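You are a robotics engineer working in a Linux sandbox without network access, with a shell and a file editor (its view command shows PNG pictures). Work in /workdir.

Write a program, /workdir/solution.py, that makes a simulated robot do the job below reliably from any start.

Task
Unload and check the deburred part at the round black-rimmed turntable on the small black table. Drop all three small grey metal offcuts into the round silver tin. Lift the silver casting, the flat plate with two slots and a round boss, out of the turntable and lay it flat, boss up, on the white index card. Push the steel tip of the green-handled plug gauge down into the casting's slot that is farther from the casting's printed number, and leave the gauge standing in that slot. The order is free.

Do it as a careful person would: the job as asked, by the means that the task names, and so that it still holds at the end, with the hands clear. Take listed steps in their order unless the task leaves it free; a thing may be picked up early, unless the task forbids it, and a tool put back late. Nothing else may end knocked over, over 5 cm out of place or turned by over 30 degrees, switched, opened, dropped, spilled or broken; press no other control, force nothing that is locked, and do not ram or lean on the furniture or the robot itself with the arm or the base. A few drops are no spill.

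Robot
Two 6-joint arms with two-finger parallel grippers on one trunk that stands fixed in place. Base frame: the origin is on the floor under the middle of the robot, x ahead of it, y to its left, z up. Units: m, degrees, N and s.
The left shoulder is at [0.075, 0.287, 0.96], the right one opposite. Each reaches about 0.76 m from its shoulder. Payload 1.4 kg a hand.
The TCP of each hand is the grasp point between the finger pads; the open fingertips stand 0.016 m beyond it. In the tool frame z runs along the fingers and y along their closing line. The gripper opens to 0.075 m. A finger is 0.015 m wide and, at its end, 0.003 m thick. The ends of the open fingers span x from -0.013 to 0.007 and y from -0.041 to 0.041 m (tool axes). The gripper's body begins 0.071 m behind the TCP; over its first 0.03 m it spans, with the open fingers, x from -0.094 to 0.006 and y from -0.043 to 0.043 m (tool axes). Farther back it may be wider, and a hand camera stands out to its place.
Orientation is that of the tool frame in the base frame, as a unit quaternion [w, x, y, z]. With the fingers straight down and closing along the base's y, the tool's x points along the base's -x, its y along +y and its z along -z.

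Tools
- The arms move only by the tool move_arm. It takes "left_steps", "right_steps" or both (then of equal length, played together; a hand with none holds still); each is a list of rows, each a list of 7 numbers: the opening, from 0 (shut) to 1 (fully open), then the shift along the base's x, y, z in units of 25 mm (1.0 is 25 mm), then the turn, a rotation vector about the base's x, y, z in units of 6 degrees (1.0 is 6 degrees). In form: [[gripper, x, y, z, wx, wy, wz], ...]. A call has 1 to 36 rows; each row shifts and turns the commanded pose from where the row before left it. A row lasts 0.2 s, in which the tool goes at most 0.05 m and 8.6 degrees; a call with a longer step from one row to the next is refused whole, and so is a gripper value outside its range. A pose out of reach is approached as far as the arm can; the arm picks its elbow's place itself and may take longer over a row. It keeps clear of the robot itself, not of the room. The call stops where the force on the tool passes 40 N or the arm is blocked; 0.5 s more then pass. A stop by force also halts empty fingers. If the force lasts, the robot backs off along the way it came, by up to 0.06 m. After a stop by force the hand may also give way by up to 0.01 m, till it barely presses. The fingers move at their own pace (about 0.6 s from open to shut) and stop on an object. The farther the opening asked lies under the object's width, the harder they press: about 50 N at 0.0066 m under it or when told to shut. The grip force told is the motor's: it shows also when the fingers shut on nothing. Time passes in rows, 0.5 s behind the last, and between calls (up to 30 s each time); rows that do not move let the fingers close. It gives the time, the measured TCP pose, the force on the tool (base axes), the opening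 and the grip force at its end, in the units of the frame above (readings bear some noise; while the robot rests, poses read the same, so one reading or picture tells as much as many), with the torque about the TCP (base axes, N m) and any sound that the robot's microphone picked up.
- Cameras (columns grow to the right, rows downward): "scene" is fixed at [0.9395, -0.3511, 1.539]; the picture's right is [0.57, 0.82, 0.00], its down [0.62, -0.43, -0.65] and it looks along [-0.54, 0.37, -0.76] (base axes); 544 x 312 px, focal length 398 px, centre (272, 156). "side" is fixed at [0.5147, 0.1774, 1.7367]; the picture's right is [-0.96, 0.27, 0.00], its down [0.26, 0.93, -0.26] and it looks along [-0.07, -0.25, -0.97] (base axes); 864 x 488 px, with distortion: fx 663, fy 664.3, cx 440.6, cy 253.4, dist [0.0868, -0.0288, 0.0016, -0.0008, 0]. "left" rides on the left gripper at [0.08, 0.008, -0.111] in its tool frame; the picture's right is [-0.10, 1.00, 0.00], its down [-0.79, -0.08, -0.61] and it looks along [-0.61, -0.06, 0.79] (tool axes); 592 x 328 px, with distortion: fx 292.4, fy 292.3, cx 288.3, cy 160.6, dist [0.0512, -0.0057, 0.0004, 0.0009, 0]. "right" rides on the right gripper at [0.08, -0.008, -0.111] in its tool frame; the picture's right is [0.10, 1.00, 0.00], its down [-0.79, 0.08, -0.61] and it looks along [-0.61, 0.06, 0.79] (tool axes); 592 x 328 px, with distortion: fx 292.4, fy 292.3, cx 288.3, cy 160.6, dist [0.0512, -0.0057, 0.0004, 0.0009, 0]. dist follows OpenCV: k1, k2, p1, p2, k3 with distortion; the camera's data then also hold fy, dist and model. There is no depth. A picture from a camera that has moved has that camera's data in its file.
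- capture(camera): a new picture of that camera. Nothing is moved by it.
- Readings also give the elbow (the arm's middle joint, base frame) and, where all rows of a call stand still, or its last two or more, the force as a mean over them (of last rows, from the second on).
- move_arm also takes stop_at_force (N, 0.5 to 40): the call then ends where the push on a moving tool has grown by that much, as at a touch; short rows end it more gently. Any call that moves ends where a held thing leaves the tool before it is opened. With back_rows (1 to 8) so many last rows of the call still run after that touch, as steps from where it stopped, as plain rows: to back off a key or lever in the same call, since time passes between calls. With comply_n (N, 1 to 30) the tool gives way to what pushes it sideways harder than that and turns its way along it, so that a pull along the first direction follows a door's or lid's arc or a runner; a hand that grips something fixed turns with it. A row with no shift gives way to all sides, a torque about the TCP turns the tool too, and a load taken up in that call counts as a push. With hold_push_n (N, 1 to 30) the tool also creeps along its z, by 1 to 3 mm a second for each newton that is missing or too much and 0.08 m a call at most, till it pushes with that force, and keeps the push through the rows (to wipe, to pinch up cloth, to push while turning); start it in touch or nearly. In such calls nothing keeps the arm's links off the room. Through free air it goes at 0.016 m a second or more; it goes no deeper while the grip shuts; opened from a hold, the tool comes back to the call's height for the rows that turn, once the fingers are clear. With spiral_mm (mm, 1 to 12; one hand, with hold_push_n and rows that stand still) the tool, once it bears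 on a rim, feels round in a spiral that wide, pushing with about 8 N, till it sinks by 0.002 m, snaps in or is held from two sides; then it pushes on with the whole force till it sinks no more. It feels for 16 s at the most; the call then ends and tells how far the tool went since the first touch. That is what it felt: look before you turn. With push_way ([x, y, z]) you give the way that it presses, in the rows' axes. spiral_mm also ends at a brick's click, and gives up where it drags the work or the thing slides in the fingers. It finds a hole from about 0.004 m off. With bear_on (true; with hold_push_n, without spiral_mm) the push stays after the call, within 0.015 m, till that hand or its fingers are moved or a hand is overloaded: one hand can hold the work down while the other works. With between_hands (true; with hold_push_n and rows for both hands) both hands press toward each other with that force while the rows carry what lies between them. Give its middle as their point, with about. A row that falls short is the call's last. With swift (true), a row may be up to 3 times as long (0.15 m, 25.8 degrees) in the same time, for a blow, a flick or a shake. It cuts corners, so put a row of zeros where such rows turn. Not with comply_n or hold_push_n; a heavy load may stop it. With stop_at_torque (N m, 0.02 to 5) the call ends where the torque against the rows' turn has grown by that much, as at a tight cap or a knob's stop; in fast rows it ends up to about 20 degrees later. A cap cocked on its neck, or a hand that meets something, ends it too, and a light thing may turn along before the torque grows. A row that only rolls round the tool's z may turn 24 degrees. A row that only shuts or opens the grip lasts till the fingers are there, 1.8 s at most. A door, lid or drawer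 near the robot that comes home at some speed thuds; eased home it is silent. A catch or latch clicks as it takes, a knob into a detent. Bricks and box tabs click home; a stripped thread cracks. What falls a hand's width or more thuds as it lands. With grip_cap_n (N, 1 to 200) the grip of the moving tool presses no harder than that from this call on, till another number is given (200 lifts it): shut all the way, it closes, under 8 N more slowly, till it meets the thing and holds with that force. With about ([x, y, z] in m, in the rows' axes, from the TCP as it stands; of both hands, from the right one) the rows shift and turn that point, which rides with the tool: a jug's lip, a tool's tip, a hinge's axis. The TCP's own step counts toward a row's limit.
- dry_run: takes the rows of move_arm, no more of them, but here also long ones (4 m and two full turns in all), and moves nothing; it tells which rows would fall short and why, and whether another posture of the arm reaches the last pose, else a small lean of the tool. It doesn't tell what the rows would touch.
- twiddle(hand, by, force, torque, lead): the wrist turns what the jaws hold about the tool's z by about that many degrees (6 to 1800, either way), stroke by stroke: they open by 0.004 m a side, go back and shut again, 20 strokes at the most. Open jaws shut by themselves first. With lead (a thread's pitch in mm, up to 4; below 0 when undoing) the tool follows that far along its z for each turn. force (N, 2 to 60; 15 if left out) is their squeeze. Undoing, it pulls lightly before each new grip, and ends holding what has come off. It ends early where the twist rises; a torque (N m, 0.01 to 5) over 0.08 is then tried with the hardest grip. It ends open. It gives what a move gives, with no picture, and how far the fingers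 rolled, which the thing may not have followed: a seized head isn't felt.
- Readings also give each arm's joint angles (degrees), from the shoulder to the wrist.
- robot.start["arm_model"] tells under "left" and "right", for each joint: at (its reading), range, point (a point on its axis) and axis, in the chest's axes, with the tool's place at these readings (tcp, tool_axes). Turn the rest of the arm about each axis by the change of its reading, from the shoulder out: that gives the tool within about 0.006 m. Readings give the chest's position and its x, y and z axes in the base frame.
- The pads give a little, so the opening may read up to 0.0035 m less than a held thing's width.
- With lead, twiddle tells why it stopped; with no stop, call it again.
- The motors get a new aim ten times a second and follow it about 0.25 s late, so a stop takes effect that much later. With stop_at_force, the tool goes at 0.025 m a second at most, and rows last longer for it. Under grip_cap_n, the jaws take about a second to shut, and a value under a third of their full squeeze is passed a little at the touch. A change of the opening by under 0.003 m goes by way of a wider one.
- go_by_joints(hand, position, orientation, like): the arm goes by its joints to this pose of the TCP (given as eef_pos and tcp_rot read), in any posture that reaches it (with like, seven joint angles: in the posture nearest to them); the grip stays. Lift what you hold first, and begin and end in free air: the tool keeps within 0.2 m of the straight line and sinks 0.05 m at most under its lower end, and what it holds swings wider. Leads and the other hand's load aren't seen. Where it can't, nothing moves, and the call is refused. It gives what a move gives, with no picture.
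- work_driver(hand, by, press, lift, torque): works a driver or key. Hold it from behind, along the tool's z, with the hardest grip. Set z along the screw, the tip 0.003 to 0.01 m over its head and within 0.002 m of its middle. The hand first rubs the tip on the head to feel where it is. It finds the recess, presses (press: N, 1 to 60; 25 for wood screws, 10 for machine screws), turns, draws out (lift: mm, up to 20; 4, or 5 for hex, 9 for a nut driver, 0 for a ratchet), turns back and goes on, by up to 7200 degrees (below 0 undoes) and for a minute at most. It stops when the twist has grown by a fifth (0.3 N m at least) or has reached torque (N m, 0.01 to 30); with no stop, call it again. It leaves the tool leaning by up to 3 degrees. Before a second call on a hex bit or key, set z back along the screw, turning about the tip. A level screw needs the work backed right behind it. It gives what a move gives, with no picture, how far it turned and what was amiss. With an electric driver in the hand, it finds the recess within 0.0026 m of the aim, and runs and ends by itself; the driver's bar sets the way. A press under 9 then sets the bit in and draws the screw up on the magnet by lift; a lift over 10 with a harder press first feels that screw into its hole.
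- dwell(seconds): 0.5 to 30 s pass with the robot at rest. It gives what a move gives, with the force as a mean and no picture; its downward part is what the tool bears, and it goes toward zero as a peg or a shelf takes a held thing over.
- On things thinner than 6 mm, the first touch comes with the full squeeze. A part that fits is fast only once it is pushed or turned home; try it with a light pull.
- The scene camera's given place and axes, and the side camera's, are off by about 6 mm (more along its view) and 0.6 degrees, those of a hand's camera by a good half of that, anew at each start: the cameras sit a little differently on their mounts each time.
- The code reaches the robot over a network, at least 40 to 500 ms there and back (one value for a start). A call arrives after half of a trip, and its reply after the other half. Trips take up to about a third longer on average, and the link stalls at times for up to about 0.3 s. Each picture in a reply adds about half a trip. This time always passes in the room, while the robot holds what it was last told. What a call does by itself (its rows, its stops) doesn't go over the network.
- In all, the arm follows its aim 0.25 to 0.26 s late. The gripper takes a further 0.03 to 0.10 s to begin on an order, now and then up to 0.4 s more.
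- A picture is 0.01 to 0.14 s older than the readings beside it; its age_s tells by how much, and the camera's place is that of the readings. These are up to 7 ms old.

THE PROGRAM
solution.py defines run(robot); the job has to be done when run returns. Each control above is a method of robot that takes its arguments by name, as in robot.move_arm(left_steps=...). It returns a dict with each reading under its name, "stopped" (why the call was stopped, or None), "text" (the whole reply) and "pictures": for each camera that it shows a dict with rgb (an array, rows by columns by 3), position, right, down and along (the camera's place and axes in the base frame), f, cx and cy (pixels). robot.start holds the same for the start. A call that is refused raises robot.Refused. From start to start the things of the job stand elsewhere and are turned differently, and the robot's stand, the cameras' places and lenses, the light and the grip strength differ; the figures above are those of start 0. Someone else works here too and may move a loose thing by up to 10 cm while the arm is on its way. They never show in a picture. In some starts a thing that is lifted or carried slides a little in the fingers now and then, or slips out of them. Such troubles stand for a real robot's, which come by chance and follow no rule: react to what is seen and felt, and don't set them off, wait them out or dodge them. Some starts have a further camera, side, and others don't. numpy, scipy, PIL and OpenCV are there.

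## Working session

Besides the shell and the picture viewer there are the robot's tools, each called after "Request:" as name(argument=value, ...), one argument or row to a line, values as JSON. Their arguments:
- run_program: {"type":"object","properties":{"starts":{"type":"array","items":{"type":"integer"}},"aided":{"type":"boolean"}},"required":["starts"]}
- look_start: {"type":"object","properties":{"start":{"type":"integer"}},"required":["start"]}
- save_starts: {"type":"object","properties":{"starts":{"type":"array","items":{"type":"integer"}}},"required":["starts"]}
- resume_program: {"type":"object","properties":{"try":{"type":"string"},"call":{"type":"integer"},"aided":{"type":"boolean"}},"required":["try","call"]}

Start 0 reads:
clock: 0.0
left_eef_pos: [0.2594, 0.0846, 0.9952]
left_tcp_rot: [0.001, 0.0, 1.0, -0.006]
left_wrist_force: [-0.7, -0.4, 0.6]
left_torque: [0.02, 0.01, -0.02]
left_gripper_width: 0.075
left_gripper_force: 0.0
left_joint angles: [41.3, 11.2, 0.0, 88.8, 79.5, 89.6, 41.3]
left_elbow: [0.112, 0.2523, 1.2191]
right_eef_pos: [0.2337, -0.4928, 0.9922]
right_tcp_rot: [-0.001, 0.001, 1.0, -0.005]
right_wrist_force: [-0.3, 0.4, 1.0]
right_torque: [-0.01, -0.01, -0.03]
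right_gripper_width: 0.075
right_gripper_force: 0.0
right_joint angles: [-41.2, 3.8, 0.0, 97.9, 78.0, 90.6, -41.1]
right_elbow: [0.0862, -0.3253, 1.2259]
chest position: [-0.0001, 0.0, 0.9601]
chest axes: [[1.0, 0.0002, 0.0], [-0.0002, 1.0, 0.0], [0.0, 0.0, 1.0]]
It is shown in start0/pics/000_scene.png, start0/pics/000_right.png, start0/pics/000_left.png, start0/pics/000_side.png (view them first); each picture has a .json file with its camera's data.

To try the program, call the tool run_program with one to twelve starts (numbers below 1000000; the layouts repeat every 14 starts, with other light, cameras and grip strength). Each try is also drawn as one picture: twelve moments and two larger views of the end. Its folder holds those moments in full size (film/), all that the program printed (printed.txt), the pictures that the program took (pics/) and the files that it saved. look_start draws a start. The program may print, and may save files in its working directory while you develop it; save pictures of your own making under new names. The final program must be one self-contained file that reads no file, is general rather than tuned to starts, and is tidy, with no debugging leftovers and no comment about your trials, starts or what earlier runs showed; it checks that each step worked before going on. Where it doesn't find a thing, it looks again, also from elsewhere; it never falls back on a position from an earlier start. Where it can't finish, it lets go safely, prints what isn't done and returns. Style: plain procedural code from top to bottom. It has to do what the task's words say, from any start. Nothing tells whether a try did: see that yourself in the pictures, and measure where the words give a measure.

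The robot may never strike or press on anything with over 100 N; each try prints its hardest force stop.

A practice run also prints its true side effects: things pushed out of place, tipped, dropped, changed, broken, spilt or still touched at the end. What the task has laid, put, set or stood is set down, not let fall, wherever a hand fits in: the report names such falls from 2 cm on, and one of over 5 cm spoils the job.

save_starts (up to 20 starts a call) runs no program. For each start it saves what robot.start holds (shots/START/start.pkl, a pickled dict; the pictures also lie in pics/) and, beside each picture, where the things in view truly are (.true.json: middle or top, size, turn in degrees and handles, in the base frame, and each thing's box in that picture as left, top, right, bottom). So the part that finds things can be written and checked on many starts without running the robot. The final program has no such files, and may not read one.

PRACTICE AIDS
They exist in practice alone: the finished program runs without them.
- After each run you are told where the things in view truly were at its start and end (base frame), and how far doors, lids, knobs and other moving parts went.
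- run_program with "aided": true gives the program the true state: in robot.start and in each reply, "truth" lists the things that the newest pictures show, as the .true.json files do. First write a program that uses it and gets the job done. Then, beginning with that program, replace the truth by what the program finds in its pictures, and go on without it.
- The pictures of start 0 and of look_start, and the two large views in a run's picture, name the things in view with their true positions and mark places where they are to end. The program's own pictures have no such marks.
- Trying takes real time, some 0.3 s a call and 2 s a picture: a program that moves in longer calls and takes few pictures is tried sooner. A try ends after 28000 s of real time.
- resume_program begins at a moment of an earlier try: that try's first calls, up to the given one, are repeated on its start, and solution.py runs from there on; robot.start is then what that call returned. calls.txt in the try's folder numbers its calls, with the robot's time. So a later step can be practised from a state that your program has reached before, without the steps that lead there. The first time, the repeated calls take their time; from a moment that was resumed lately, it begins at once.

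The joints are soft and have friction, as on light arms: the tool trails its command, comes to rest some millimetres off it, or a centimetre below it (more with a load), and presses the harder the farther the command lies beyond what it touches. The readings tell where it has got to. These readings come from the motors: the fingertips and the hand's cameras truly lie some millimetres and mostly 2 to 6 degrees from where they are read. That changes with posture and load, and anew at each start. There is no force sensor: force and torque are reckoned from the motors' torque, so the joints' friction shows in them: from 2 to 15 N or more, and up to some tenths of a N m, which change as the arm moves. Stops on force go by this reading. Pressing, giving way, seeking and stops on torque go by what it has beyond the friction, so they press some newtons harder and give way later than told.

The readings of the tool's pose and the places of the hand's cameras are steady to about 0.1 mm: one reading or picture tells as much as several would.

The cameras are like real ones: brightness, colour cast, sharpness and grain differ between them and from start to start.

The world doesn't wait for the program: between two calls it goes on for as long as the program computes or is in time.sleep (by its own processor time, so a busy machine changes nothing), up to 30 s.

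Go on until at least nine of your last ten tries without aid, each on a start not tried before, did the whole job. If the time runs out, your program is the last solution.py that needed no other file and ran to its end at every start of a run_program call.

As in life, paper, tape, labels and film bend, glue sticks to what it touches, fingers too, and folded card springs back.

```bash
cd /workdir; ls -laR . | head -50; for f in start0/pics/*.json; do echo $f; cat $f; echo; done; nproc; free -g; python3 -c "import cv2, scipy, numpy; print(cv2.__version__, scipy.__version__, numpy.__version__)"; pip list 2>/dev/null
```

```text
.:
total 16
drwxr-xr-x  4 agent agent 4096 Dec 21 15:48 .
drwxr-xr-x 22 root  root  4096 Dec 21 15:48 ..
drwxr-xr-x  2 agent agent 4096 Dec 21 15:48 pics
drwxr-xr-x  3 agent agent 4096 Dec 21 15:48 start0

./pics:
total 8
drwxr-xr-x 2 agent agent 4096 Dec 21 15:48 .
drwxr-xr-x 4 agent agent 4096 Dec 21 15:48 ..

./start0:
total 12
drwxr-xr-x 3 agent agent 4096 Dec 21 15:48 .
drwxr-xr-x 4 agent agent 4096 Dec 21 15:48 ..
drwxr-xr-x 2 agent agent 4096 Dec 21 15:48 pics

./start0/pics:
total 1208
drwxr-xr-x 2 agent agent   4096 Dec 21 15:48 .
drwxr-xr-x 3 agent agent   4096 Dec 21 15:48 ..
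-rw-r--r-- 1 agent agent    278 Jan  1  1970 000_left.json
-rw-r--r-- 1 agent agent 238684 Jan  1  1970 000_left.png
-rw-r--r-- 1 agent agent    276 Jan  1  1970 000_right.json
-rw-r--r-- 1 agent agent 228319 Jan  1  1970 000_right.png
-rw-r--r-- 1 agent agent    197 Jan  1  1970 000_scene.json
-rw-r--r-- 1 agent agent 241345 Jan  1  1970 000_scene.png
-rw-r--r-- 1 agent agent    275 Jan  1  1970 000_side.json
-rw-r--r-- 1 agent agent 499091 Jan  1  1970 000_side.png
start0/pics/000_left.json
{"position": [0.1791, 0.0946, 1.1061], "right": [0.0976, 0.9951, -0.0107], "down": [0.7854, -0.0704, 0.6149], "along": [0.6111, -0.0684, -0.7885], "f": 292.4, "cx": 288.3, "cy": 160.6, "fy": 292.3, "dist": [0.0512, -0.0057, 0.0004, 0.0009, 0], "model": "radial", "age_s": 0.027}
start0/pics/000_right.json
{"position": [0.1528, -0.4992, 1.1037], "right": [-0.0947, 0.9955, -0.0103], "down": [0.7882, 0.0813, 0.61], "along": [0.6081, 0.0497, -0.7923], "f": 292.4, "cx": 288.3, "cy": 160.6, "fy": 292.3, "dist": [0.0512, -0.0057, 0.0004, 0.0009, 0], "model": "radial", "age_s": 0.033}
start0/pics/000_scene.json
{"position": [0.9395, -0.3511, 1.539], "right": [0.5677, 0.8232, 0.0], "down": [0.6224, -0.4292, -0.6545], "along": [-0.5388, 0.3716, -0.7561], "f": 398.4, "cx": 272.0, "cy": 156.0, "age_s": 0.099}
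start0/pics/000_side.json
{"position": [0.5147, 0.1774, 1.7367], "right": [-0.9619, 0.2733, 0.0], "down": [0.2642, 0.93, -0.2556], "along": [-0.0699, -0.2459, -0.9668], "f": 663.0, "cx": 440.6, "cy": 253.4, "fy": 664.3, "dist": [0.0868, -0.0288, 0.0016, -0.0008, 0], "model": "radial", "age_s": 0.061}
2
               total        used        free      shared  buff/cache   available
Mem:               3           0           3           0           0           3
Swap:              0           0           0
4.12.0 1.16.1 2.3.5
```

View /workdir/start0/pics/000_scene.png

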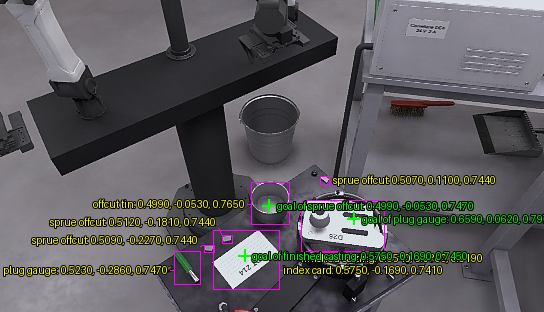

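View /workdir/start0/pics/000_right.png

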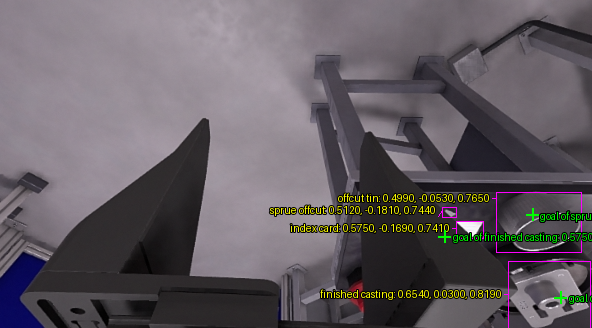

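View /workdir/start0/pics/000_left.png

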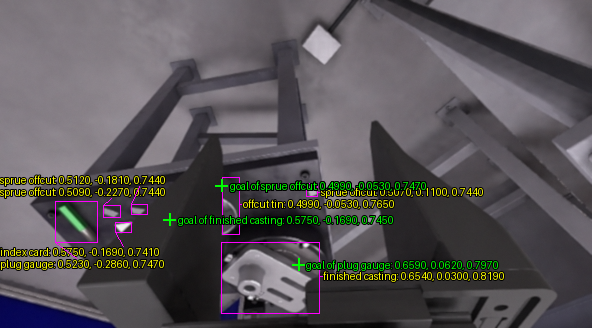

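View /workdir/start0/pics/000_side.png

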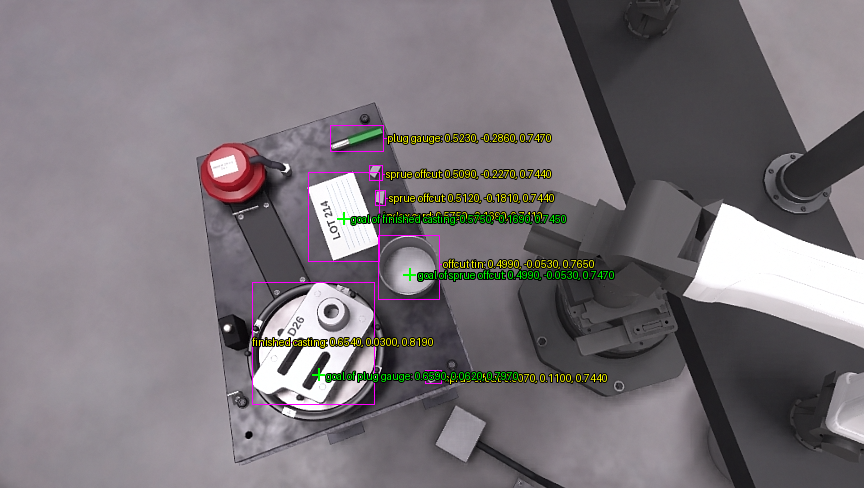

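Request:
save_starts(
  starts=[0,1,2,3,4,5,6,7,8,9,10,11,12,13,14,15,16,17,18,19],
)

```text
shots/0: start.pkl, pics/000_scene.true.json, pics/000_right.true.json, pics/000_left.true.json, pics/000_side.true.json
shots/1: start.pkl, pics/000_scene.true.json, pics/000_right.true.json, pics/000_left.true.json, pics/000_side.true.json
shots/2: start.pkl, pics/000_scene.true.json, pics/000_right.true.json, pics/000_left.true.json, pics/000_side.true.json
shots/3: start.pkl, pics/000_scene.true.json, pics/000_right.true.json, pics/000_left.true.json, pics/000_side.true.json
shots/4: start.pkl, pics/000_scene.true.json, pics/000_right.true.json, pics/000_left.true.json, pics/000_side.true.json
shots/5: start.pkl, pics/000_scene.true.json, pics/000_right.true.json, pics/000_left.true.json, pics/000_side.true.json
shots/6: start.pkl, pics/000_scene.true.json, pics/000_right.true.json, pics/000_left.true.json, pics/000_side.true.json
shots/7: start.pkl, pics/000_scene.true.json, pics/000_right.true.json, pics/000_left.true.json, pics/000_side.true.json
shots/8: start.pkl, pics/000_scene.true.json, pics/000_right.true.json, pics/000_left.true.json, pics/000_side.true.json
shots/9: start.pkl, pics/000_scene.true.json, pics/000_right.true.json, pics/000_left.true.json, pics/000_side.true.json
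shots/10: start.pkl, pics/000_scene.true.json, pics/000_right.true.json, pics/000_left.true.json, pics/000_side.true.json
shots/11: start.pkl, pics/000_scene.true.json, pics/000_right.true.json, pics/000_left.true.json, pics/000_side.true.json
shots/12: start.pkl, pics/000_scene.true.json, pics/000_right.true.json, pics/000_left.true.json, pics/000_side.true.json
shots/13: start.pkl, pics/000_scene.true.json, pics/000_right.true.json, pics/000_left.true.json, pics/000_side.true.json
shots/14: start.pkl, pics/000_scene.true.json, pics/000_right.true.json, pics/000_left.true.json, pics/000_side.true.json
shots/15: start.pkl, pics/000_scene.true.json, pics/000_right.true.json, pics/000_left.true.json, pics/000_side.true.json
shots/16: start.pkl, pics/000_scene.true.json, pics/000_right.true.json, pics/000_left.true.json, pics/000_side.true.json
shots/17: start.pkl, pics/000_scene.true.json, pics/000_right.true.json, pics/000_left.true.json, pics/000_side.true.json
shots/18: start.pkl, pics/000_scene.true.json, pics/000_right.true.json, pics/000_left.true.json, pics/000_side.true.json
shots/19: start.pkl, pics/000_scene.true.json, pics/000_right.true.json, pics/000_left.true.json, pics/000_side.true.json
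```

```bash
cd /workdir; ls -R shots/0; for f in shots/0/pics/*side.true.json; do cat $f; done; python3 -c "
import pickle, numpy as np
d=pickle.load(open('shots/0/start.pkl','rb'))
for k,v in d.items():
    if k=='pictures':
        for c,p in v.items(): print(c,{kk:(vv.shape if kk=='rgb' else vv) for kk,vv in p.items()})
    else: print(k,repr(v))
"; ls shots/*/pics/*side.png
```

```text
shots/0:
pics
start.pkl

shots/0/pics:
000_left.json
000_left.png
000_left.true.json
000_right.json
000_right.png
000_right.true.json
000_scene.json
000_scene.png
000_scene.true.json
000_side.json
000_side.png
000_side.true.json
{"time_s": 0.0, "things": [{"name": "sprue offcut", "centre": [0.509, -0.227, 0.744], "size": [0.023, 0.014, 0.008], "yaw": -135.0, "tilt": 0, "foot_top_z": [0.74, 0.748], "box": [369, 165, 382, 180]}, {"name": "offcut tin", "centre": [0.499, -0.053, 0.765], "size": [0.09, 0.088, 0.05], "yaw": -135.0, "tilt": 0, "foot_top_z": [0.74, 0.79], "box": [378, 235, 439, 299]}, {"name": "sprue offcut", "centre": [0.512, -0.181, 0.744], "size": [0.023, 0.014, 0.008], "yaw": -115.0, "tilt": 0, "foot_top_z": [0.74, 0.748], "box": [375, 190, 385, 205]}, {"name": "sprue offcut", "centre": [0.507, 0.11, 0.744], "size": [0.023, 0.014, 0.008], "yaw": 6.0, "tilt": 0, "foot_top_z": [0.74, 0.748], "box": [425, 370, 441, 383]}, {"name": "finished casting", "centre": [0.654, 0.03, 0.819], "size": [0.17, 0.1, 0.046], "yaw": -135.0, "tilt": 3, "foot_top_z": [0.79, 0.847], "box": [252, 282, 374, 404]}, {"name": "index card", "centre": [0.575, -0.169, 0.741], "size": [0.127, 0.076, 0.002], "yaw": -85.0, "tilt": 0, "foot_top_z": [0.74, 0.742], "box": [308, 172, 379, 261]}, {"name": "plug gauge", "centre": [0.523, -0.286, 0.747], "size": [0.016, 0.014, 0.085], "yaw": -85.0, "tilt": 90,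 "foot_top_z": [0.74, 0.754], "box": [330, 125, 383, 151]}, {"name": "deburred slot", "top": [0.659, 0.062, 0.797], "size": [0.056, 0.014], "yaw": -135.0}]}stopped None
text 'clock: 0.0\nleft_eef_pos: [0.2594, 0.0846, 0.9952]\nleft_tcp_rot: [0.001, 0.0, 1.0, -0.006]\nleft_wrist_force: [-0.7, -0.4, 0.6]\nleft_torque: [0.02, 0.01, -0.02]\nleft_gripper_width: 0.075\nleft_gripper_force: 0.0\nleft_joint angles: [41.3, 11.2, 0.0, 88.8, 79.5, 89.6, 41.3]\nleft_elbow: [0.112, 0.2523, 1.2191]\nright_eef_pos: [0.2337, -0.4928, 0.9922]\nright_tcp_rot: [-0.001, 0.001, 1.0, -0.005]\nright_wrist_force: [-0.3, 0.4, 1.0]\nright_torque: [-0.01, -0.01, -0.03]\nright_gripper_width: 0.075\nright_gripper_force: 0.0\nright_joint angles: [-41.2, 3.8, 0.0, 97.9, 78.0, 90.6, -41.1]\nright_elbow: [0.0862, -0.3253, 1.2259]\nchest position: [-0.0001, 0.0, 0.9601]\nchest axes: [[1.0, 0.0002, 0.0], [-0.0002, 1.0, 0.0], [0.0, 0.0, 1.0]]'
clock 0.0
left_eef_pos [0.2594, 0.0846, 0.9952]
left_tcp_rot [0.001, 0.0, 1.0, -0.006]
left_wrist_force [-0.7, -0.4, 0.6]
left_torque [0.02, 0.01, -0.02]
left_gripper_width 0.075
left_gripper_force 0.0
left_joint angles [41.3, 11.2, 0.0, 88.8, 79.5, 89.6, 41.3]
left_elbow [0.112, 0.2523, 1.2191]
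right_eef_pos [0.2337, -0.4928, 0.9922]
right_tcp_rot [-0.001, 0.001, 1.0, -0.005]
right_wrist_force [-0.3, 0.4, 1.0]
right_torque [-0.01, -0.01, -0.03]
right_gripper_width 0.075
right_gripper_force 0.0
right_joint angles [-41.2, 3.8, 0.0, 97.9, 78.0, 90.6, -41.1]
right_elbow [0.0862, -0.3253, 1.2259]
chest position [-0.0001, 0.0, 0.9601]
chest axes [[1.0, 0.0002, 0.0], [-0.0002, 1.0, 0.0], [0.0, 0.0, 1.0]]
scene {'position': array([ 0.9395, -0.3511,  1.539 ]), 'right': array([0.5677, 0.8232, 0.    ]), 'down': array([ 0.6224, -0.4292, -0.6545]), 'along': array([-0.5388,  0.3716, -0.7561]), 'f': 398.4, 'cx': 272.0, 'cy': 156.0, 'age_s': 0.099, 'rgb': (312, 544, 3)}
right {'position': array([ 0.1528, -0.4992,  1.1037]), 'right': array([-0.0947,  0.9955, -0.0103]), 'down': array([0.7882, 0.0813, 0.61  ]), 'along': array([ 0.6081,  0.0497, -0.7923]), 'f': 292.4, 'cx': 288.3, 'cy': 160.6, 'fy': 292.3, 'dist': array([ 0.0512, -0.0057,  0.0004,  0.0009,  0.    ]), 'model': 'radial', 'age_s': 0.033, 'rgb': (328, 592, 3)}
left {'position': array([0.1791, 0.0946, 1.1061]), 'right': array([ 0.0976,  0.9951, -0.0107]), 'down': array([ 0.7854, -0.0704,  0.6149]), 'along': array([ 0.6111, -0.0684, -0.7885]), 'f': 292.4, 'cx': 288.3, 'cy': 160.6, 'fy': 292.3, 'dist': array([ 0.0512, -0.0057,  0.0004,  0.0009,  0.    ]), 'model': 'radial', 'age_s': 0.027, 'rgb': (328, 592, 3)}
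side {'position': array([0.5147, 0.1774, 1.7367]), 'right': array([-0.9619,  0.2733,  0.    ]), 'down': array([ 0.2642,  0.93  , -0.2556]), 'along': array([-0.0699, -0.2459, -0.9668]), 'f': 663.0, 'cx': 440.6, 'cy': 253.4, 'fy': 664.3, 'dist': array([ 0.0868, -0.0288,  0.0016, -0.0008,  0.    ]), 'model': 'radial', 'age_s': 0.061, 'rgb': (488, 864, 3)}
arm_model {'left': {'at': [41.29, 11.18, 0.0, 88.83, 79.48, 89.56, 41.31], 'range': [[-148.0, 173.0], [-88.0, 118.0], [0.0, 0.0], [2.0, 175.0], [-88.0, 88.0], [2.0, 178.0], [-118.0, 118.0]], 'point': [[0.06, 0.3, -0.0409], [0.075, 0.2868, 0.0], [0.075, 0.2868, 0.0], [0.1135, 0.253, 0.259], [0.3026, 0.0869, 0.2755], [0.3328, 0.0605, 0.2019], [0.3032, 0.0861, 0.1662]], 'axis': [[0.0, 0.0, -1.0], [0.6598, 0.7514, 0.0], [0.0, 0.0, 0.0], [0.6598, 0.7514, 0.0], [0.6598, 0.7514, 0.0], [0.7514, -0.6598, 0.0089], [-0.0017, 0.0116, 0.9999]], 'slides': [False, False, False, False, False, False, False], 'tcp': [0.2594, 0.0846, 0.0351], 'tool_axes': [[-1.0, -0.0003, -0.0017], [-0.0003, 0.9999, -0.0116], [0.0017, -0.0116, -0.9999]]}, 'right': {'at': [-41.22, 3.77, 0.0, 97.94, 77.97, 90.57, -41.1], 'range': [[-148.0, 173.0], [-88.0, 118.0], [0.0, 0.0], [2.0, 175.0], [-88.0, 88.0], [2.0, 178.0], [-118.0, 118.0]], 'point': [[0.06, -0.3, -0.0409], [0.0751, -0.3132, 0.0], [0.0751, -0.3132, 0.0], [0.0881, -0.3246, 0.2634], [0.2777, -0.4907, 0.2725], [0.3077, -0.517, 0.1987], [0.2779, -0.4914, 0.1632]], 'axis': [[0.0, 0.0, 1.0], [0.659, 0.7521, 0.0], [0.0, 0.0, 0.0], [0.659, 0.7521, 0.0], [0.659, 0.7521, 0.0], [-0.7521, 0.659, -0.0057], [-0.0023, -0.0112, -0.9999]], 'slides': [False, False, False, False, False, False, False], 'tcp': [0.2336, -0.4928, 0.0323], 'tool_axes': [[-1.0, 0.0022, 0.0023], [0.0022, 0.9999, -0.0112], [-0.0023, -0.0112, -0.9999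]]}}
shots/0/pics/000_side.png
shots/1/pics/000_side.png
shots/10/pics/000_side.png
shots/11/pics/000_side.png
shots/12/pics/000_side.png
shots/13/pics/000_side.png
shots/14/pics/000_side.png
shots/15/pics/000_side.png
shots/16/pics/000_side.png
shots/17/pics/000_side.png
shots/18/pics/000_side.png
shots/19/pics/000_side.png
shots/2/pics/000_side.png
shots/3/pics/000_side.png
shots/4/pics/000_side.png
shots/5/pics/000_side.png
shots/6/pics/000_side.png
shots/7/pics/000_side.png
shots/8/pics/000_side.png
shots/9/pics/000_side.png
```

```bash
cd /workdir; cat > tools.py <<'E'
import pickle, json, glob, numpy as np, cv2
def load(s): return pickle.load(open(f'/workdir/shots/{s}/start.pkl','rb'))
def truth(s):
    T={}
    out=[]
    for f in sorted(glob.glob(f'/workdir/shots/{s}/pics/*.true.json')):
        for t in json.load(open(f))['things']:
            k=(t['name'],tuple(t.get('centre',t.get('top'))))
            if k not in T: T[k]=t; out.append(t)
    return out
def sheet(ims,cols):
    h=max(i.shape[0] for i in ims); w=max(i.shape[1] for i in ims)
    rows=(len(ims)+cols-1)//cols
    S=np.zeros((rows*h,cols*w,3),np.uint8)
    for k,i in enumerate(ims):
        if i.ndim==2: i=np.dstack([i]*3)
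        S[k//cols*h:k//cols*h+i.shape[0],k%cols*w:k%cols*w+i.shape[1]]=i
    return S
def save(n,rgb): cv2.imwrite(n,np.ascontiguousarray(rgb[...,::-1]) if rgb.ndim==3 else rgb)
E
mkdir -p v; python3 -c "
from tools import *
for s in range(20):
    d=load(s)
    print(s,{c:(p['rgb'].shape[:2],np.round(p['position'],2).tolist(),p['f']) for c,p in d['pictures'].items() if c in('scene','side')}, d['left_eef_pos'],d['right_eef_pos'],d['chest position'])
    for t in sorted(truth(s),key=lambda t:t['name']): print('    ',t['name'],t.get('centre',t.get('top')),t['size'],t['yaw'],t.get('tilt'),t.get('foot_top_z'))
" | head -135
python3 -c "
from tools import *
save('v/side_a.png',sheet([load(s)['pictures']['side']['rgb'] for s in range(0,6)],2))
save('v/side_b.png',sheet([load(s)['pictures']['side']['rgb'] for s in range(6,14)],2))
save('v/scene_a.png',sheet([load(s)['pictures']['scene']['rgb'] for s in range(0,15)],3))
"
```

```text
0 {'scene': ((312, 544), [0.94, -0.35, 1.54], 398.4), 'side': ((488, 864), [0.51, 0.18, 1.74], 663.0)} [0.2594, 0.0846, 0.9952] [0.2337, -0.4928, 0.9922] [-0.0001, 0.0, 0.9601]
     deburred slot [0.659, 0.062, 0.797] [0.056, 0.014] -135.0 None None
     finished casting [0.654, 0.03, 0.819] [0.17, 0.1, 0.046] -135.0 3 [0.79, 0.847]
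     index card [0.575, -0.169, 0.741] [0.127, 0.076, 0.002] -85.0 0 [0.74, 0.742]
     offcut tin [0.499, -0.053, 0.765] [0.09, 0.088, 0.05] -135.0 0 [0.74, 0.79]
     plug gauge [0.523, -0.286, 0.747] [0.016, 0.014, 0.085] -85.0 90 [0.74, 0.754]
     sprue offcut [0.509, -0.227, 0.744] [0.023, 0.014, 0.008] -135.0 0 [0.74, 0.748]
     sprue offcut [0.512, -0.181, 0.744] [0.023, 0.014, 0.008] -115.0 0 [0.74, 0.748]
     sprue offcut [0.507, 0.11, 0.744] [0.023, 0.014, 0.008] 6.0 0 [0.74, 0.748]
1 {'scene': ((312, 544), [1.06, -0.28, 1.5], 428.6), 'side': ((488, 864), [0.44, 0.06, 1.82], 592.5)} [0.3053, 0.1381, 0.9943] [0.2662, -0.4547, 0.9926] [-0.0, 0.0, 0.96]
     deburred slot [0.694, 0.168, 0.797] [0.056, 0.014] -135.0 None None
     finished casting [0.69, 0.136, 0.819] [0.17, 0.1, 0.046] -135.0 3 [0.79, 0.847]
     index card [0.624, -0.061, 0.741] [0.127, 0.076, 0.002] 63.0 0 [0.74, 0.742]
     offcut tin [0.534, 0.053, 0.765] [0.09, 0.088, 0.05] -135.0 0 [0.74, 0.79]
     plug gauge [0.559, -0.18, 0.747] [0.016, 0.014, 0.085] -85.0 90 [0.74, 0.754]
     sprue offcut [0.534, -0.11, 0.744] [0.023, 0.014, 0.008] 133.0 0 [0.74, 0.748]
     sprue offcut [0.522, -0.042, 0.744] [0.023, 0.014, 0.008] 114.0 0 [0.74, 0.748]
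     sprue offcut [0.558, 0.197, 0.744] [0.023, 0.014, 0.008] -105.0 0 [0.74, 0.748]
2 {'scene': ((312, 544), [0.61, -0.6, 1.43], 345.0), 'side': ((488, 864), [0.3, -0.03, 1.72], 607.2)} [0.2665, 0.0519, 0.9955] [0.3212, -0.2286, 0.9944] [0.0001, -0.0, 0.96]Traceback (most recent call last):
  File "<string>", line 6, in <module>
    for t in sorted(truth(s),key=lambda t:t['name']): print('    ',t['name'],t.get('centre',t.get('top')),t['size'],t['yaw'],t.get('tilt'),t.get('foot_top_z'))
                                                                                                          ~^^^^^^^^
KeyError: 'size'
```

View /workdir/v/side_a.png

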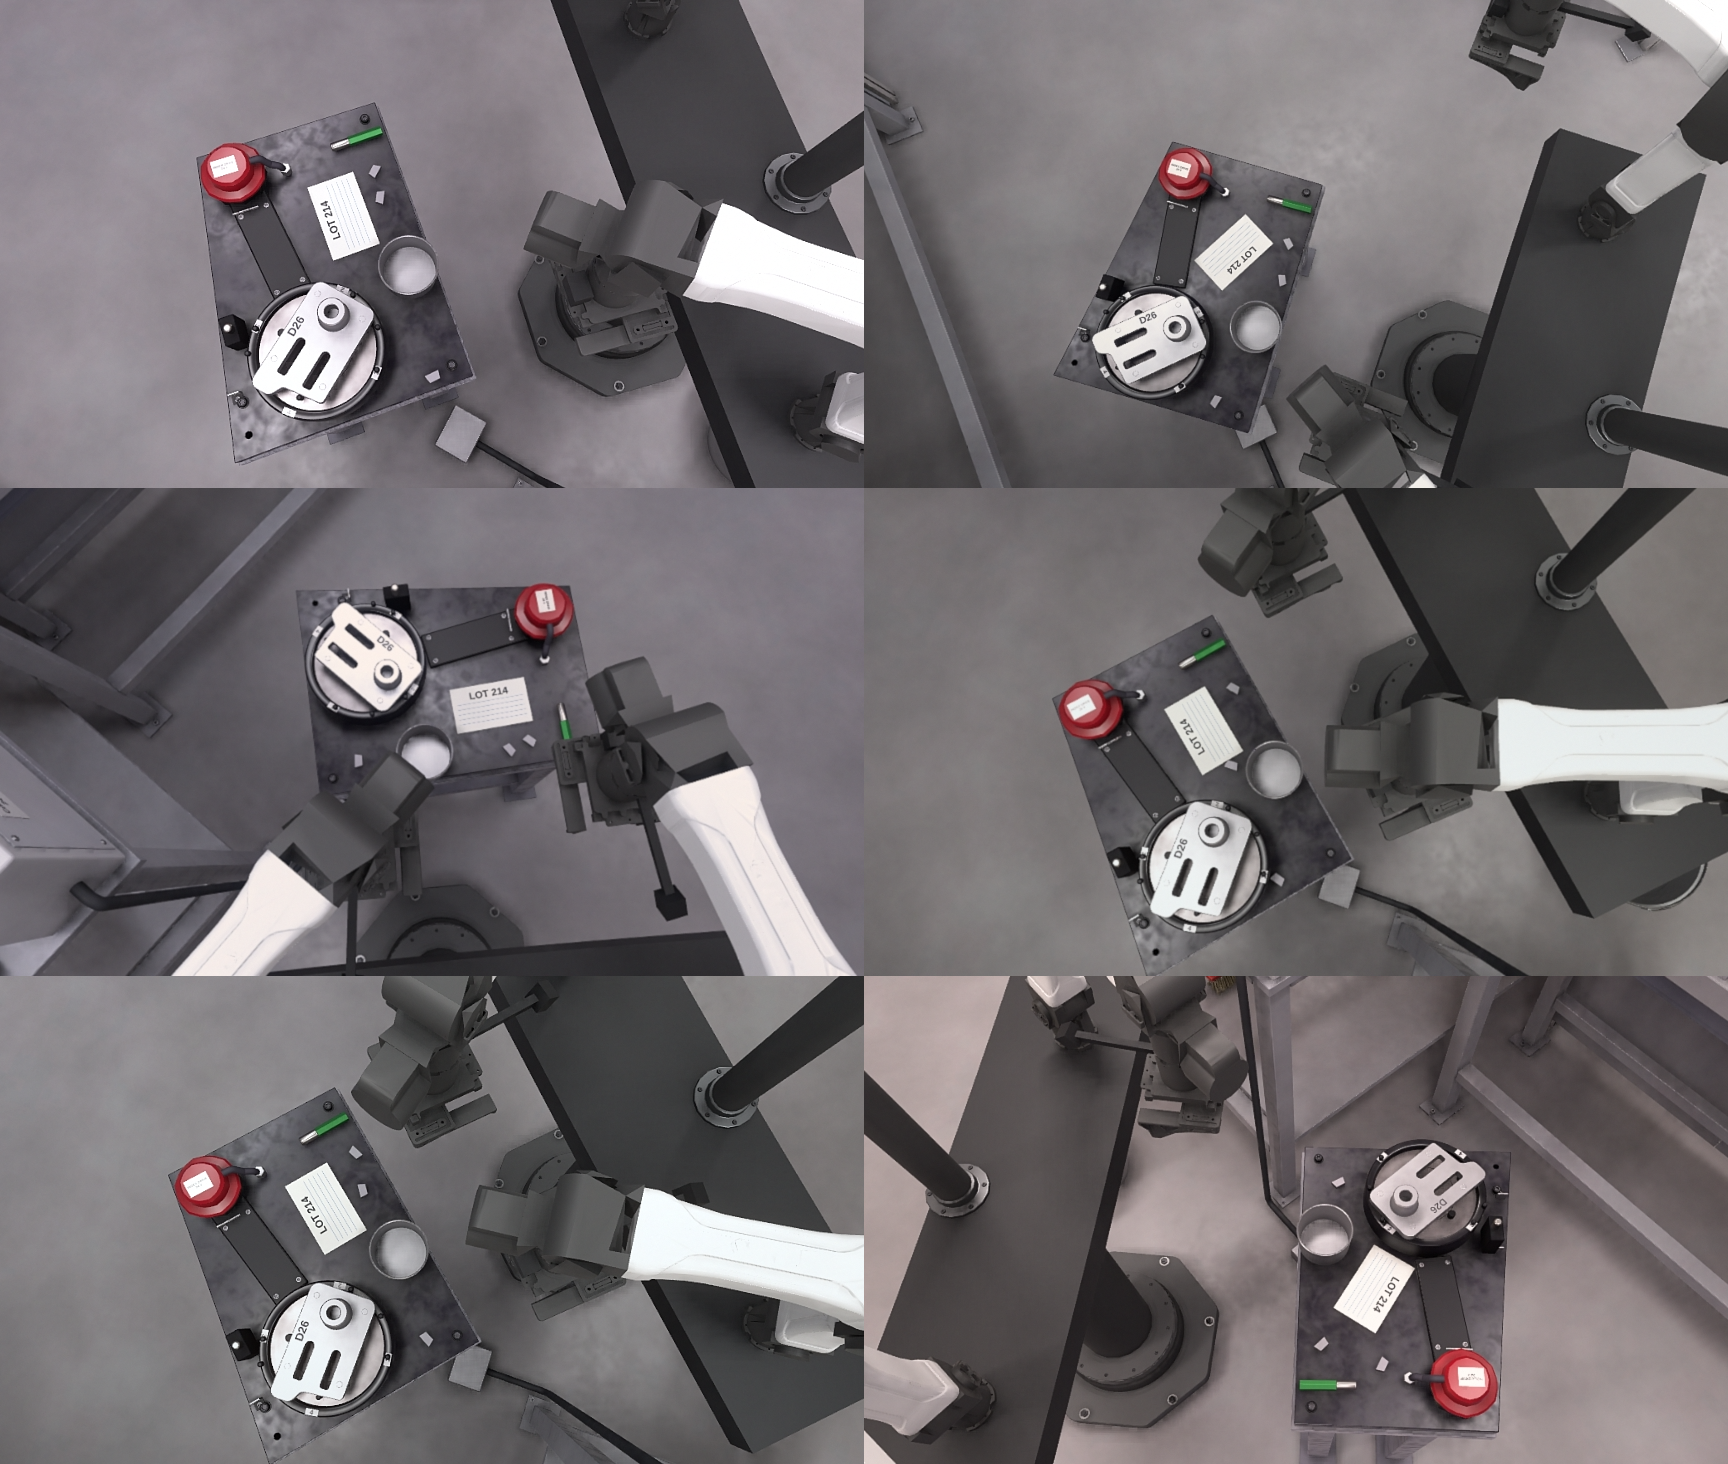

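View /workdir/v/scene_a.png

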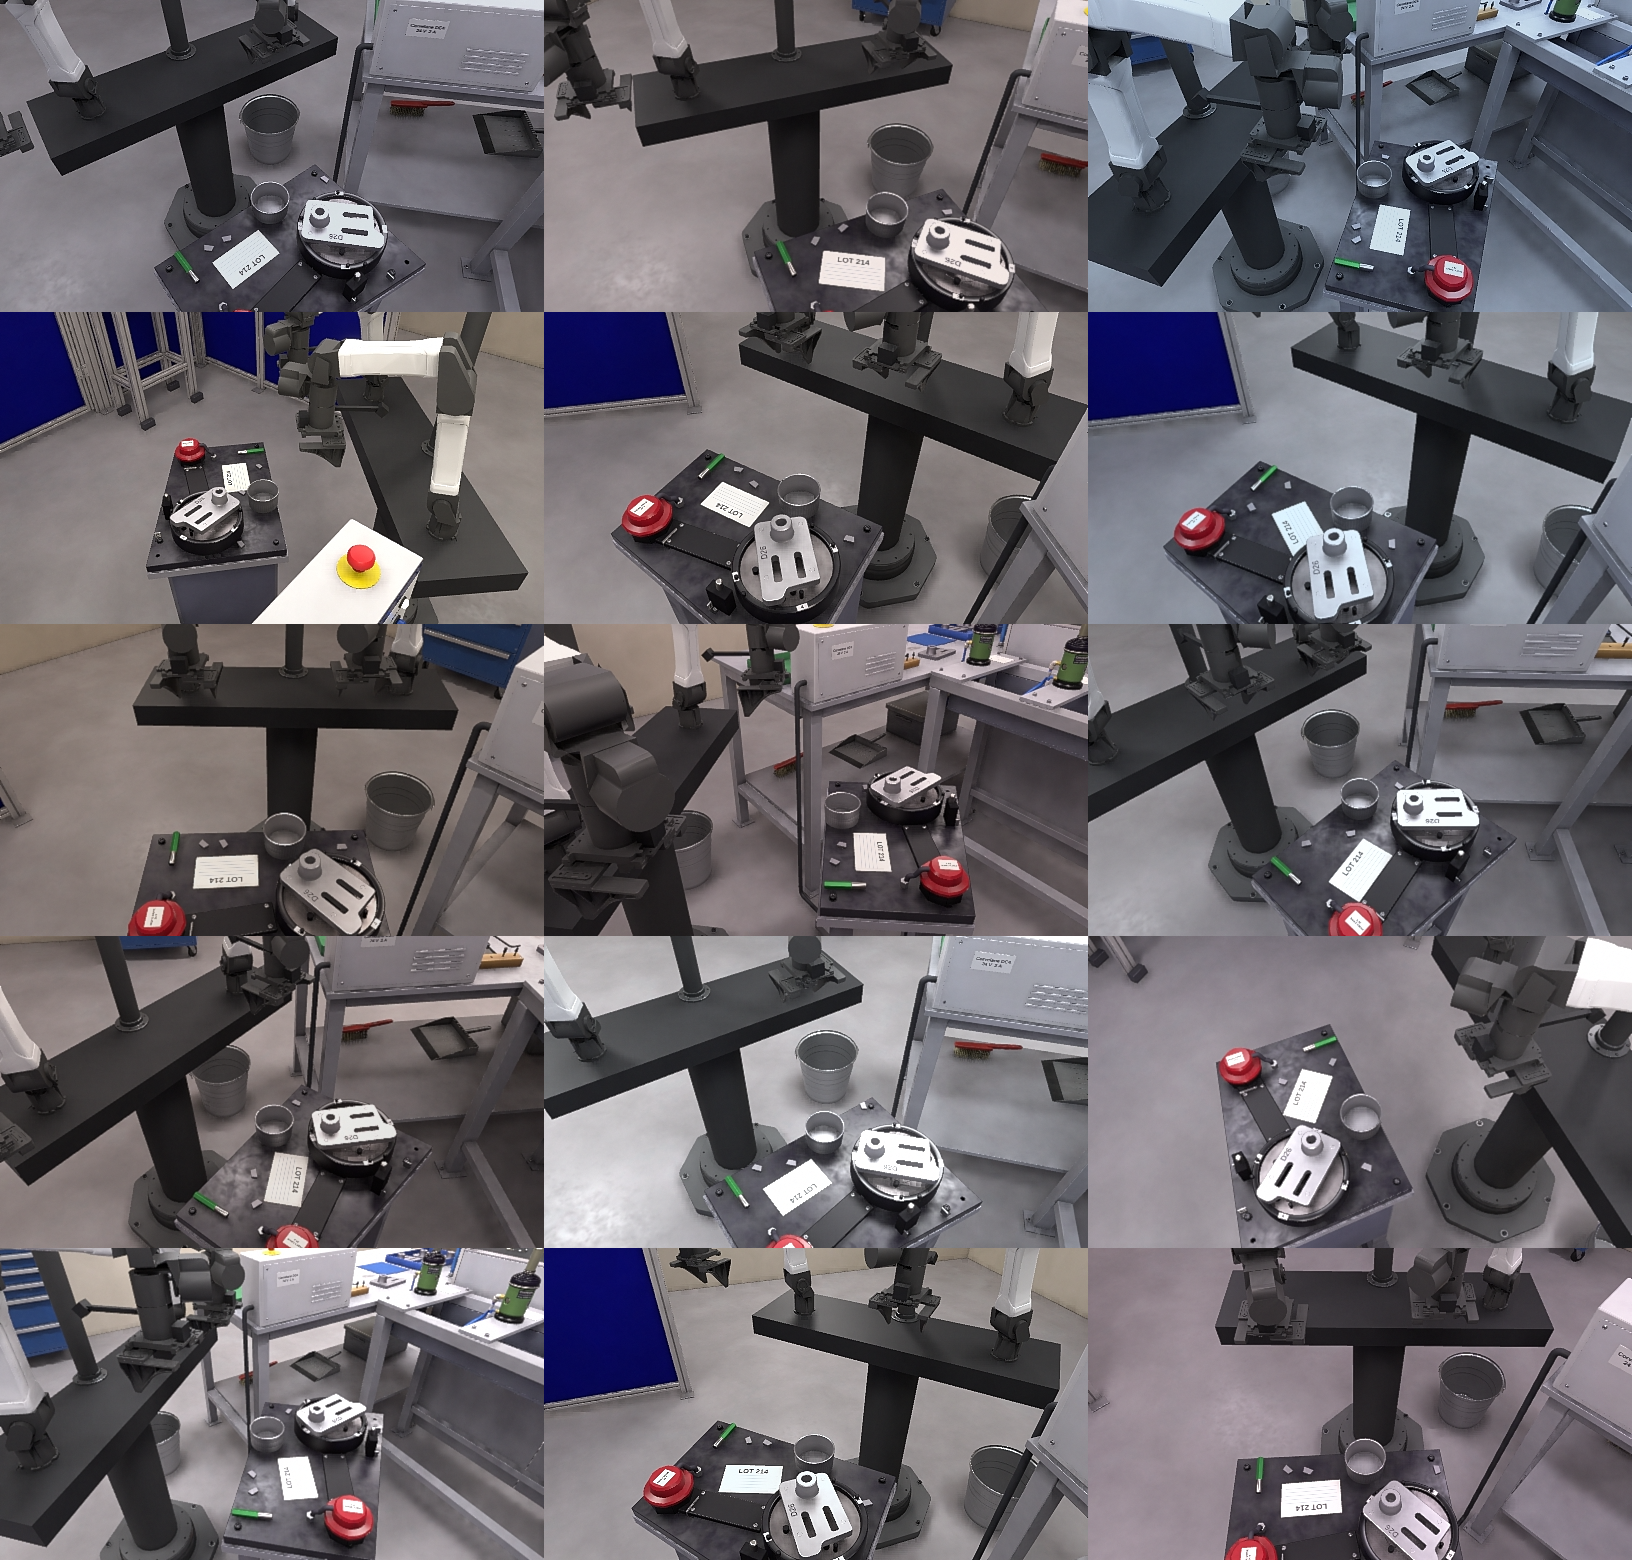

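```bash
cd /workdir; python3 -c "
from tools import *
for s in range(20):
    d=load(s)
    print(s,{c:(np.round(p['position'],2).tolist(),p['f']) for c,p in d['pictures'].items() if c in('scene','side')}, d['left_eef_pos'],d['right_eef_pos'])
    if s<15: print('    ','; '.join(f\"{t['name'].split()[-1]} {t.get('centre',t.get('top'))} {t.get('yaw')}\" for t in sorted(truth(s),key=lambda t:t['name'])))
print([t for t in truth(2) if 'size' not in t])
"
```

```text
0 {'scene': ([0.94, -0.35, 1.54], 398.4), 'side': ([0.51, 0.18, 1.74], 663.0)} [0.2594, 0.0846, 0.9952] [0.2337, -0.4928, 0.9922]
     slot [0.659, 0.062, 0.797] -135.0; casting [0.654, 0.03, 0.819] -135.0; card [0.575, -0.169, 0.741] -85.0; tin [0.499, -0.053, 0.765] -135.0; gauge [0.523, -0.286, 0.747] -85.0; offcut [0.509, -0.227, 0.744] -135.0; offcut [0.512, -0.181, 0.744] -115.0; offcut [0.507, 0.11, 0.744] 6.0
1 {'scene': ([1.06, -0.28, 1.5], 428.6), 'side': ([0.44, 0.06, 1.82], 592.5)} [0.3053, 0.1381, 0.9943] [0.2662, -0.4547, 0.9926]
     slot [0.694, 0.168, 0.797] -135.0; casting [0.69, 0.136, 0.819] -135.0; card [0.624, -0.061, 0.741] 63.0; tin [0.534, 0.053, 0.765] -135.0; gauge [0.559, -0.18, 0.747] -85.0; offcut [0.534, -0.11, 0.744] 133.0; offcut [0.522, -0.042, 0.744] 114.0; offcut [0.558, 0.197, 0.744] -105.0
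2 {'scene': ([0.61, -0.6, 1.43], 345.0), 'side': ([0.3, -0.03, 1.72], 607.2)} [0.2665, 0.0519, 0.9955] [0.3212, -0.2286, 0.9944]
     turntable [0.62, 0.066, 0.763] None; slot [0.623, 0.098, 0.797] -135.0; casting [0.619, 0.065, 0.819] -135.0; card [0.54, -0.134, 0.741] -85.0; tin [0.463, -0.018, 0.765] -135.0; gauge [0.488, -0.251, 0.747] -85.0; offcut [0.473, -0.191, 0.744] -135.0; offcut [0.461, -0.156, 0.744] -147.0; offcut [0.465, 0.092, 0.744] 174.0
3 {'scene': ([0.51, 0.93, 1.62], 428.6), 'side': ([0.47, 0.17, 1.7], 590.9)} [0.2941, 0.154, 0.9946] [0.3031, -0.1371, 0.9947]
     turntable [0.62, 0.136, 0.763] None; button [0.353, 0.566, 1.13] None; slot [0.623, 0.168, 0.797] -135.0; casting [0.619, 0.136, 0.819] -135.0; card [0.54, -0.063, 0.741] -85.0; tin [0.463, 0.053, 0.765] -135.0; gauge [0.488, -0.18, 0.747] -85.0; button [0.28, 0.597, 0.988] None; offcut [0.465, -0.104, 0.744] 121.0; offcut [0.522, 0.011, 0.744] 132.0; offcut [0.532, 0.206, 0.744] 116.0
4 {'scene': ([0.94, 0.34, 1.44], 428.6), 'side': ([0.46, 0.1, 1.73], 629.1)} [0.259, 0.0835, 0.9946] [0.3068, -0.1382, 0.9977]
     turntable [0.62, 0.066, 0.763] None; slot [0.623, 0.098, 0.797] -135.0; casting [0.619, 0.065, 0.819] -135.0; card [0.54, -0.134, 0.741] -85.0; tin [0.463, -0.018, 0.765] -135.0; gauge [0.488, -0.251, 0.747] -85.0; offcut [0.46, -0.194, 0.744] -73.0; offcut [0.475, -0.133, 0.744] 76.0; offcut [0.484, 0.12, 0.744] 103.0
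5 {'scene': ([0.97, 0.37, 1.44], 419.5), 'side': ([0.51, -0.4, 1.75], 663.0)} [0.2613, 0.0822, 0.9948] [0.2534, -0.4733, 0.993]
     slot [0.659, 0.133, 0.797] -135.0; casting [0.654, 0.1, 0.819] -135.0; card [0.585, -0.055, 0.741] -117.0; tin [0.499, 0.018, 0.765] -135.0; gauge [0.523, -0.216, 0.747] -85.0; offcut [0.509, -0.156, 0.744] -135.0; offcut [0.603, -0.178, 0.744] -116.0; offcut [0.514, 0.126, 0.744] -150.0
6 {'scene': ([1.12, -0.02, 1.43], 414.6), 'side': ([0.25, -0.0, 1.69], 600.1)} [0.3084, 0.1304, 0.9945] [0.3293, -0.2153, 0.9942]
     slot [0.694, 0.098, 0.797] -135.0; casting [0.69, 0.065, 0.819] -135.0; card [0.61, -0.134, 0.741] -85.0; tin [0.534, -0.018, 0.765] -135.0; gauge [0.559, -0.251, 0.747] -85.0; offcut [0.544, -0.191, 0.744] -135.0; offcut [0.541, -0.148, 0.744] 29.0; offcut [0.542, 0.105, 0.744] 92.0
7 {'scene': ([0.58, -0.8, 1.38], 421.3), 'side': ([0.45, -0.3, 1.79], 637.6)} [0.2937, 0.1543, 0.9939] [0.2682, -0.4583, 0.992]
     slot [0.694, 0.168, 0.797] -135.0; casting [0.69, 0.136, 0.819] -135.0; card [0.61, -0.063, 0.741] -85.0; tin [0.534, 0.053, 0.765] -135.0; gauge [0.559, -0.18, 0.747] -85.0; offcut [0.53, -0.113, 0.744] 150.0; offcut [0.544, -0.054, 0.744] -15.0; offcut [0.589, 0.2, 0.744] -77.0
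8 {'scene': ([0.9, -0.3, 1.48], 380.5), 'side': ([0.53, 0.25, 1.69], 655.5)} [0.2852, 0.1733, 0.9941] [0.266, -0.0636, 0.9942]
     turntable [0.656, 0.172, 0.763] None; slot [0.659, 0.204, 0.797] -135.0; casting [0.654, 0.171, 0.819] -135.0; card [0.624, -0.024, 0.741] 102.0; tin [0.499, 0.088, 0.765] -135.0; gauge [0.523, -0.145, 0.747] -85.0; offcut [0.546, 0.017, 0.744] -125.0; offcut [0.497, -0.072, 0.744] 58.0; offcut [0.523, 0.199, 0.744] 179.0
9 {'scene': ([0.85, -0.48, 1.52], 424.8), 'side': ([0.33, -0.46, 2.1], 663.0)} [0.301, 0.1419, 0.9946] [0.2553, -0.4719, 0.9925]
     turntable [0.585, 0.101, 0.763] None; slot [0.588, 0.133, 0.797] -135.0; casting [0.584, 0.1, 0.819] -135.0; card [0.531, -0.064, 0.741] -61.0; tin [0.428, 0.018, 0.765] -135.0; gauge [0.453, -0.216, 0.747] -85.0; offcut [0.468, -0.102, 0.744] 135.0; offcut [0.521, -0.154, 0.744] 71.0; offcut [0.413, 0.126, 0.744] 2.0
10 {'scene': ([1.0, -0.24, 1.56], 428.6), 'side': ([0.37, 0.15, 1.84], 663.0)} [0.3014, 0.1407, 1.0209] [0.2755, -0.4424, 0.9918]
     turntable [0.656, 0.172, 0.763] None; slot [0.659, 0.204, 0.797] -135.0; casting [0.654, 0.171, 0.819] -135.0; card [0.575, -0.028, 0.741] -85.0; tin [0.499, 0.088, 0.765] -135.0; gauge [0.523, -0.145, 0.747] -85.0; offcut [0.491, -0.082, 0.744] 38.0; offcut [0.519, -0.011, 0.744] 43.0; offcut [0.466, 0.224, 0.744] 157.0
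11 {'scene': ([0.64, 0.35, 1.61], 428.6), 'side': ([0.33, -0.29, 1.78], 652.6)} [0.2657, 0.058, 0.9955] [0.2309, -0.4953, 1.0212]
     slot [0.659, 0.062, 0.797] -135.0; casting [0.654, 0.03, 0.819] -135.0; card [0.59, -0.16, 0.741] -126.0; tin [0.499, -0.053, 0.765] -135.0; gauge [0.523, -0.286, 0.747] -85.0; offcut [0.509, -0.227, 0.744] -135.0; offcut [0.637, -0.214, 0.744] -41.0; offcut [0.523, 0.051, 0.744] 134.0
12 {'scene': ([0.62, -0.66, 1.34], 335.5), 'side': ([0.51, 0.21, 1.7], 600.1)} [0.2624, 0.0729, 0.9954] [0.2753, -0.1892, 1.0241]
     turntable [0.62, 0.066, 0.763] None; slot [0.623, 0.098, 0.797] -135.0; casting [0.619, 0.065, 0.819] -135.0; card [0.561, -0.123, 0.741] 109.0; tin [0.463, -0.018, 0.765] -135.0; gauge [0.488, -0.251, 0.747] -85.0; offcut [0.473, -0.191, 0.744] -135.0; offcut [0.458, -0.142, 0.744] -37.0; offcut [0.496, 0.121, 0.744] 68.0
13 {'scene': ([1.07, 0.27, 1.39], 380.6), 'side': ([0.12, -0.07, 1.75], 663.0)} [0.2617, 0.0812, 0.9941] [0.2475, -0.4812, 0.9934]
     slot [0.694, 0.098, 0.797] -135.0; casting [0.69, 0.065, 0.819] -135.0; card [0.636, -0.117, 0.741] 115.0; tin [0.534, -0.018, 0.765] -135.0; gauge [0.559, -0.251, 0.747] -85.0; offcut [0.544, -0.191, 0.744] -135.0; offcut [0.531, -0.147, 0.744] -103.0; offcut [0.584, 0.128, 0.744] 129.0
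14 {'scene': ([0.97, -0.08, 1.57], 407.9), 'side': ([0.33, 0.08, 1.73], 663.0)} [0.2601, 0.0881, 0.9943] [0.323, -0.2266, 0.9944]
     slot [0.659, 0.062, 0.797] -135.0; casting [0.654, 0.029, 0.819] -135.0; card [0.575, -0.169, 0.741] -85.0; tin [0.499, -0.053, 0.765] -135.0; gauge [0.523, -0.287, 0.747] -85.0; offcut [0.509, -0.227, 0.744] -135.0; offcut [0.512, -0.181, 0.744] -115.0; offcut [0.507, 0.11, 0.744] 6.0
15 {'scene': ([1.02, -0.21, 1.57], 428.6), 'side': ([0.45, -0.13, 1.82], 648.5)} [0.2575, 0.0923, 0.9939] [0.2665, -0.4546, 0.9926]
16 {'scene': ([0.97, -0.21, 1.55], 428.6), 'side': ([0.39, 0.05, 1.8], 663.0)} [0.2602, 0.0857, 0.9946] [0.242, -0.4855, 1.0272]
17 {'scene': ([0.08, -0.47, 1.64], 421.3), 'side': ([0.38, -0.13, 2.17], 663.0)} [0.288, 0.1667, 0.9945] [0.2718, -0.4528, 0.9931]
18 {'scene': ([0.15, -0.64, 1.32], 348.0), 'side': ([0.46, -0.27, 1.69], 627.7)} [0.3111, 0.1206, 0.9952] [0.3073, -0.1376, 0.9978]
19 {'scene': ([0.97, 0.34, 1.47], 414.8), 'side': ([0.19, -0.34, 1.76], 663.0)} [0.2625, 0.0794, 0.9943] [0.2546, -0.4744, 0.9931]
[{'name': 'black turntable', 'centre': [0.62, 0.066, 0.763], 'moves': 'turns', 'axis': [0.0, 0.0, 1.0], 'pivot': [0.62, 0.066, 0.74], 'now': -0.0, 'shut_open': [0.0, 360.0], 'box': [261, 192, 375, 284]}]
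```

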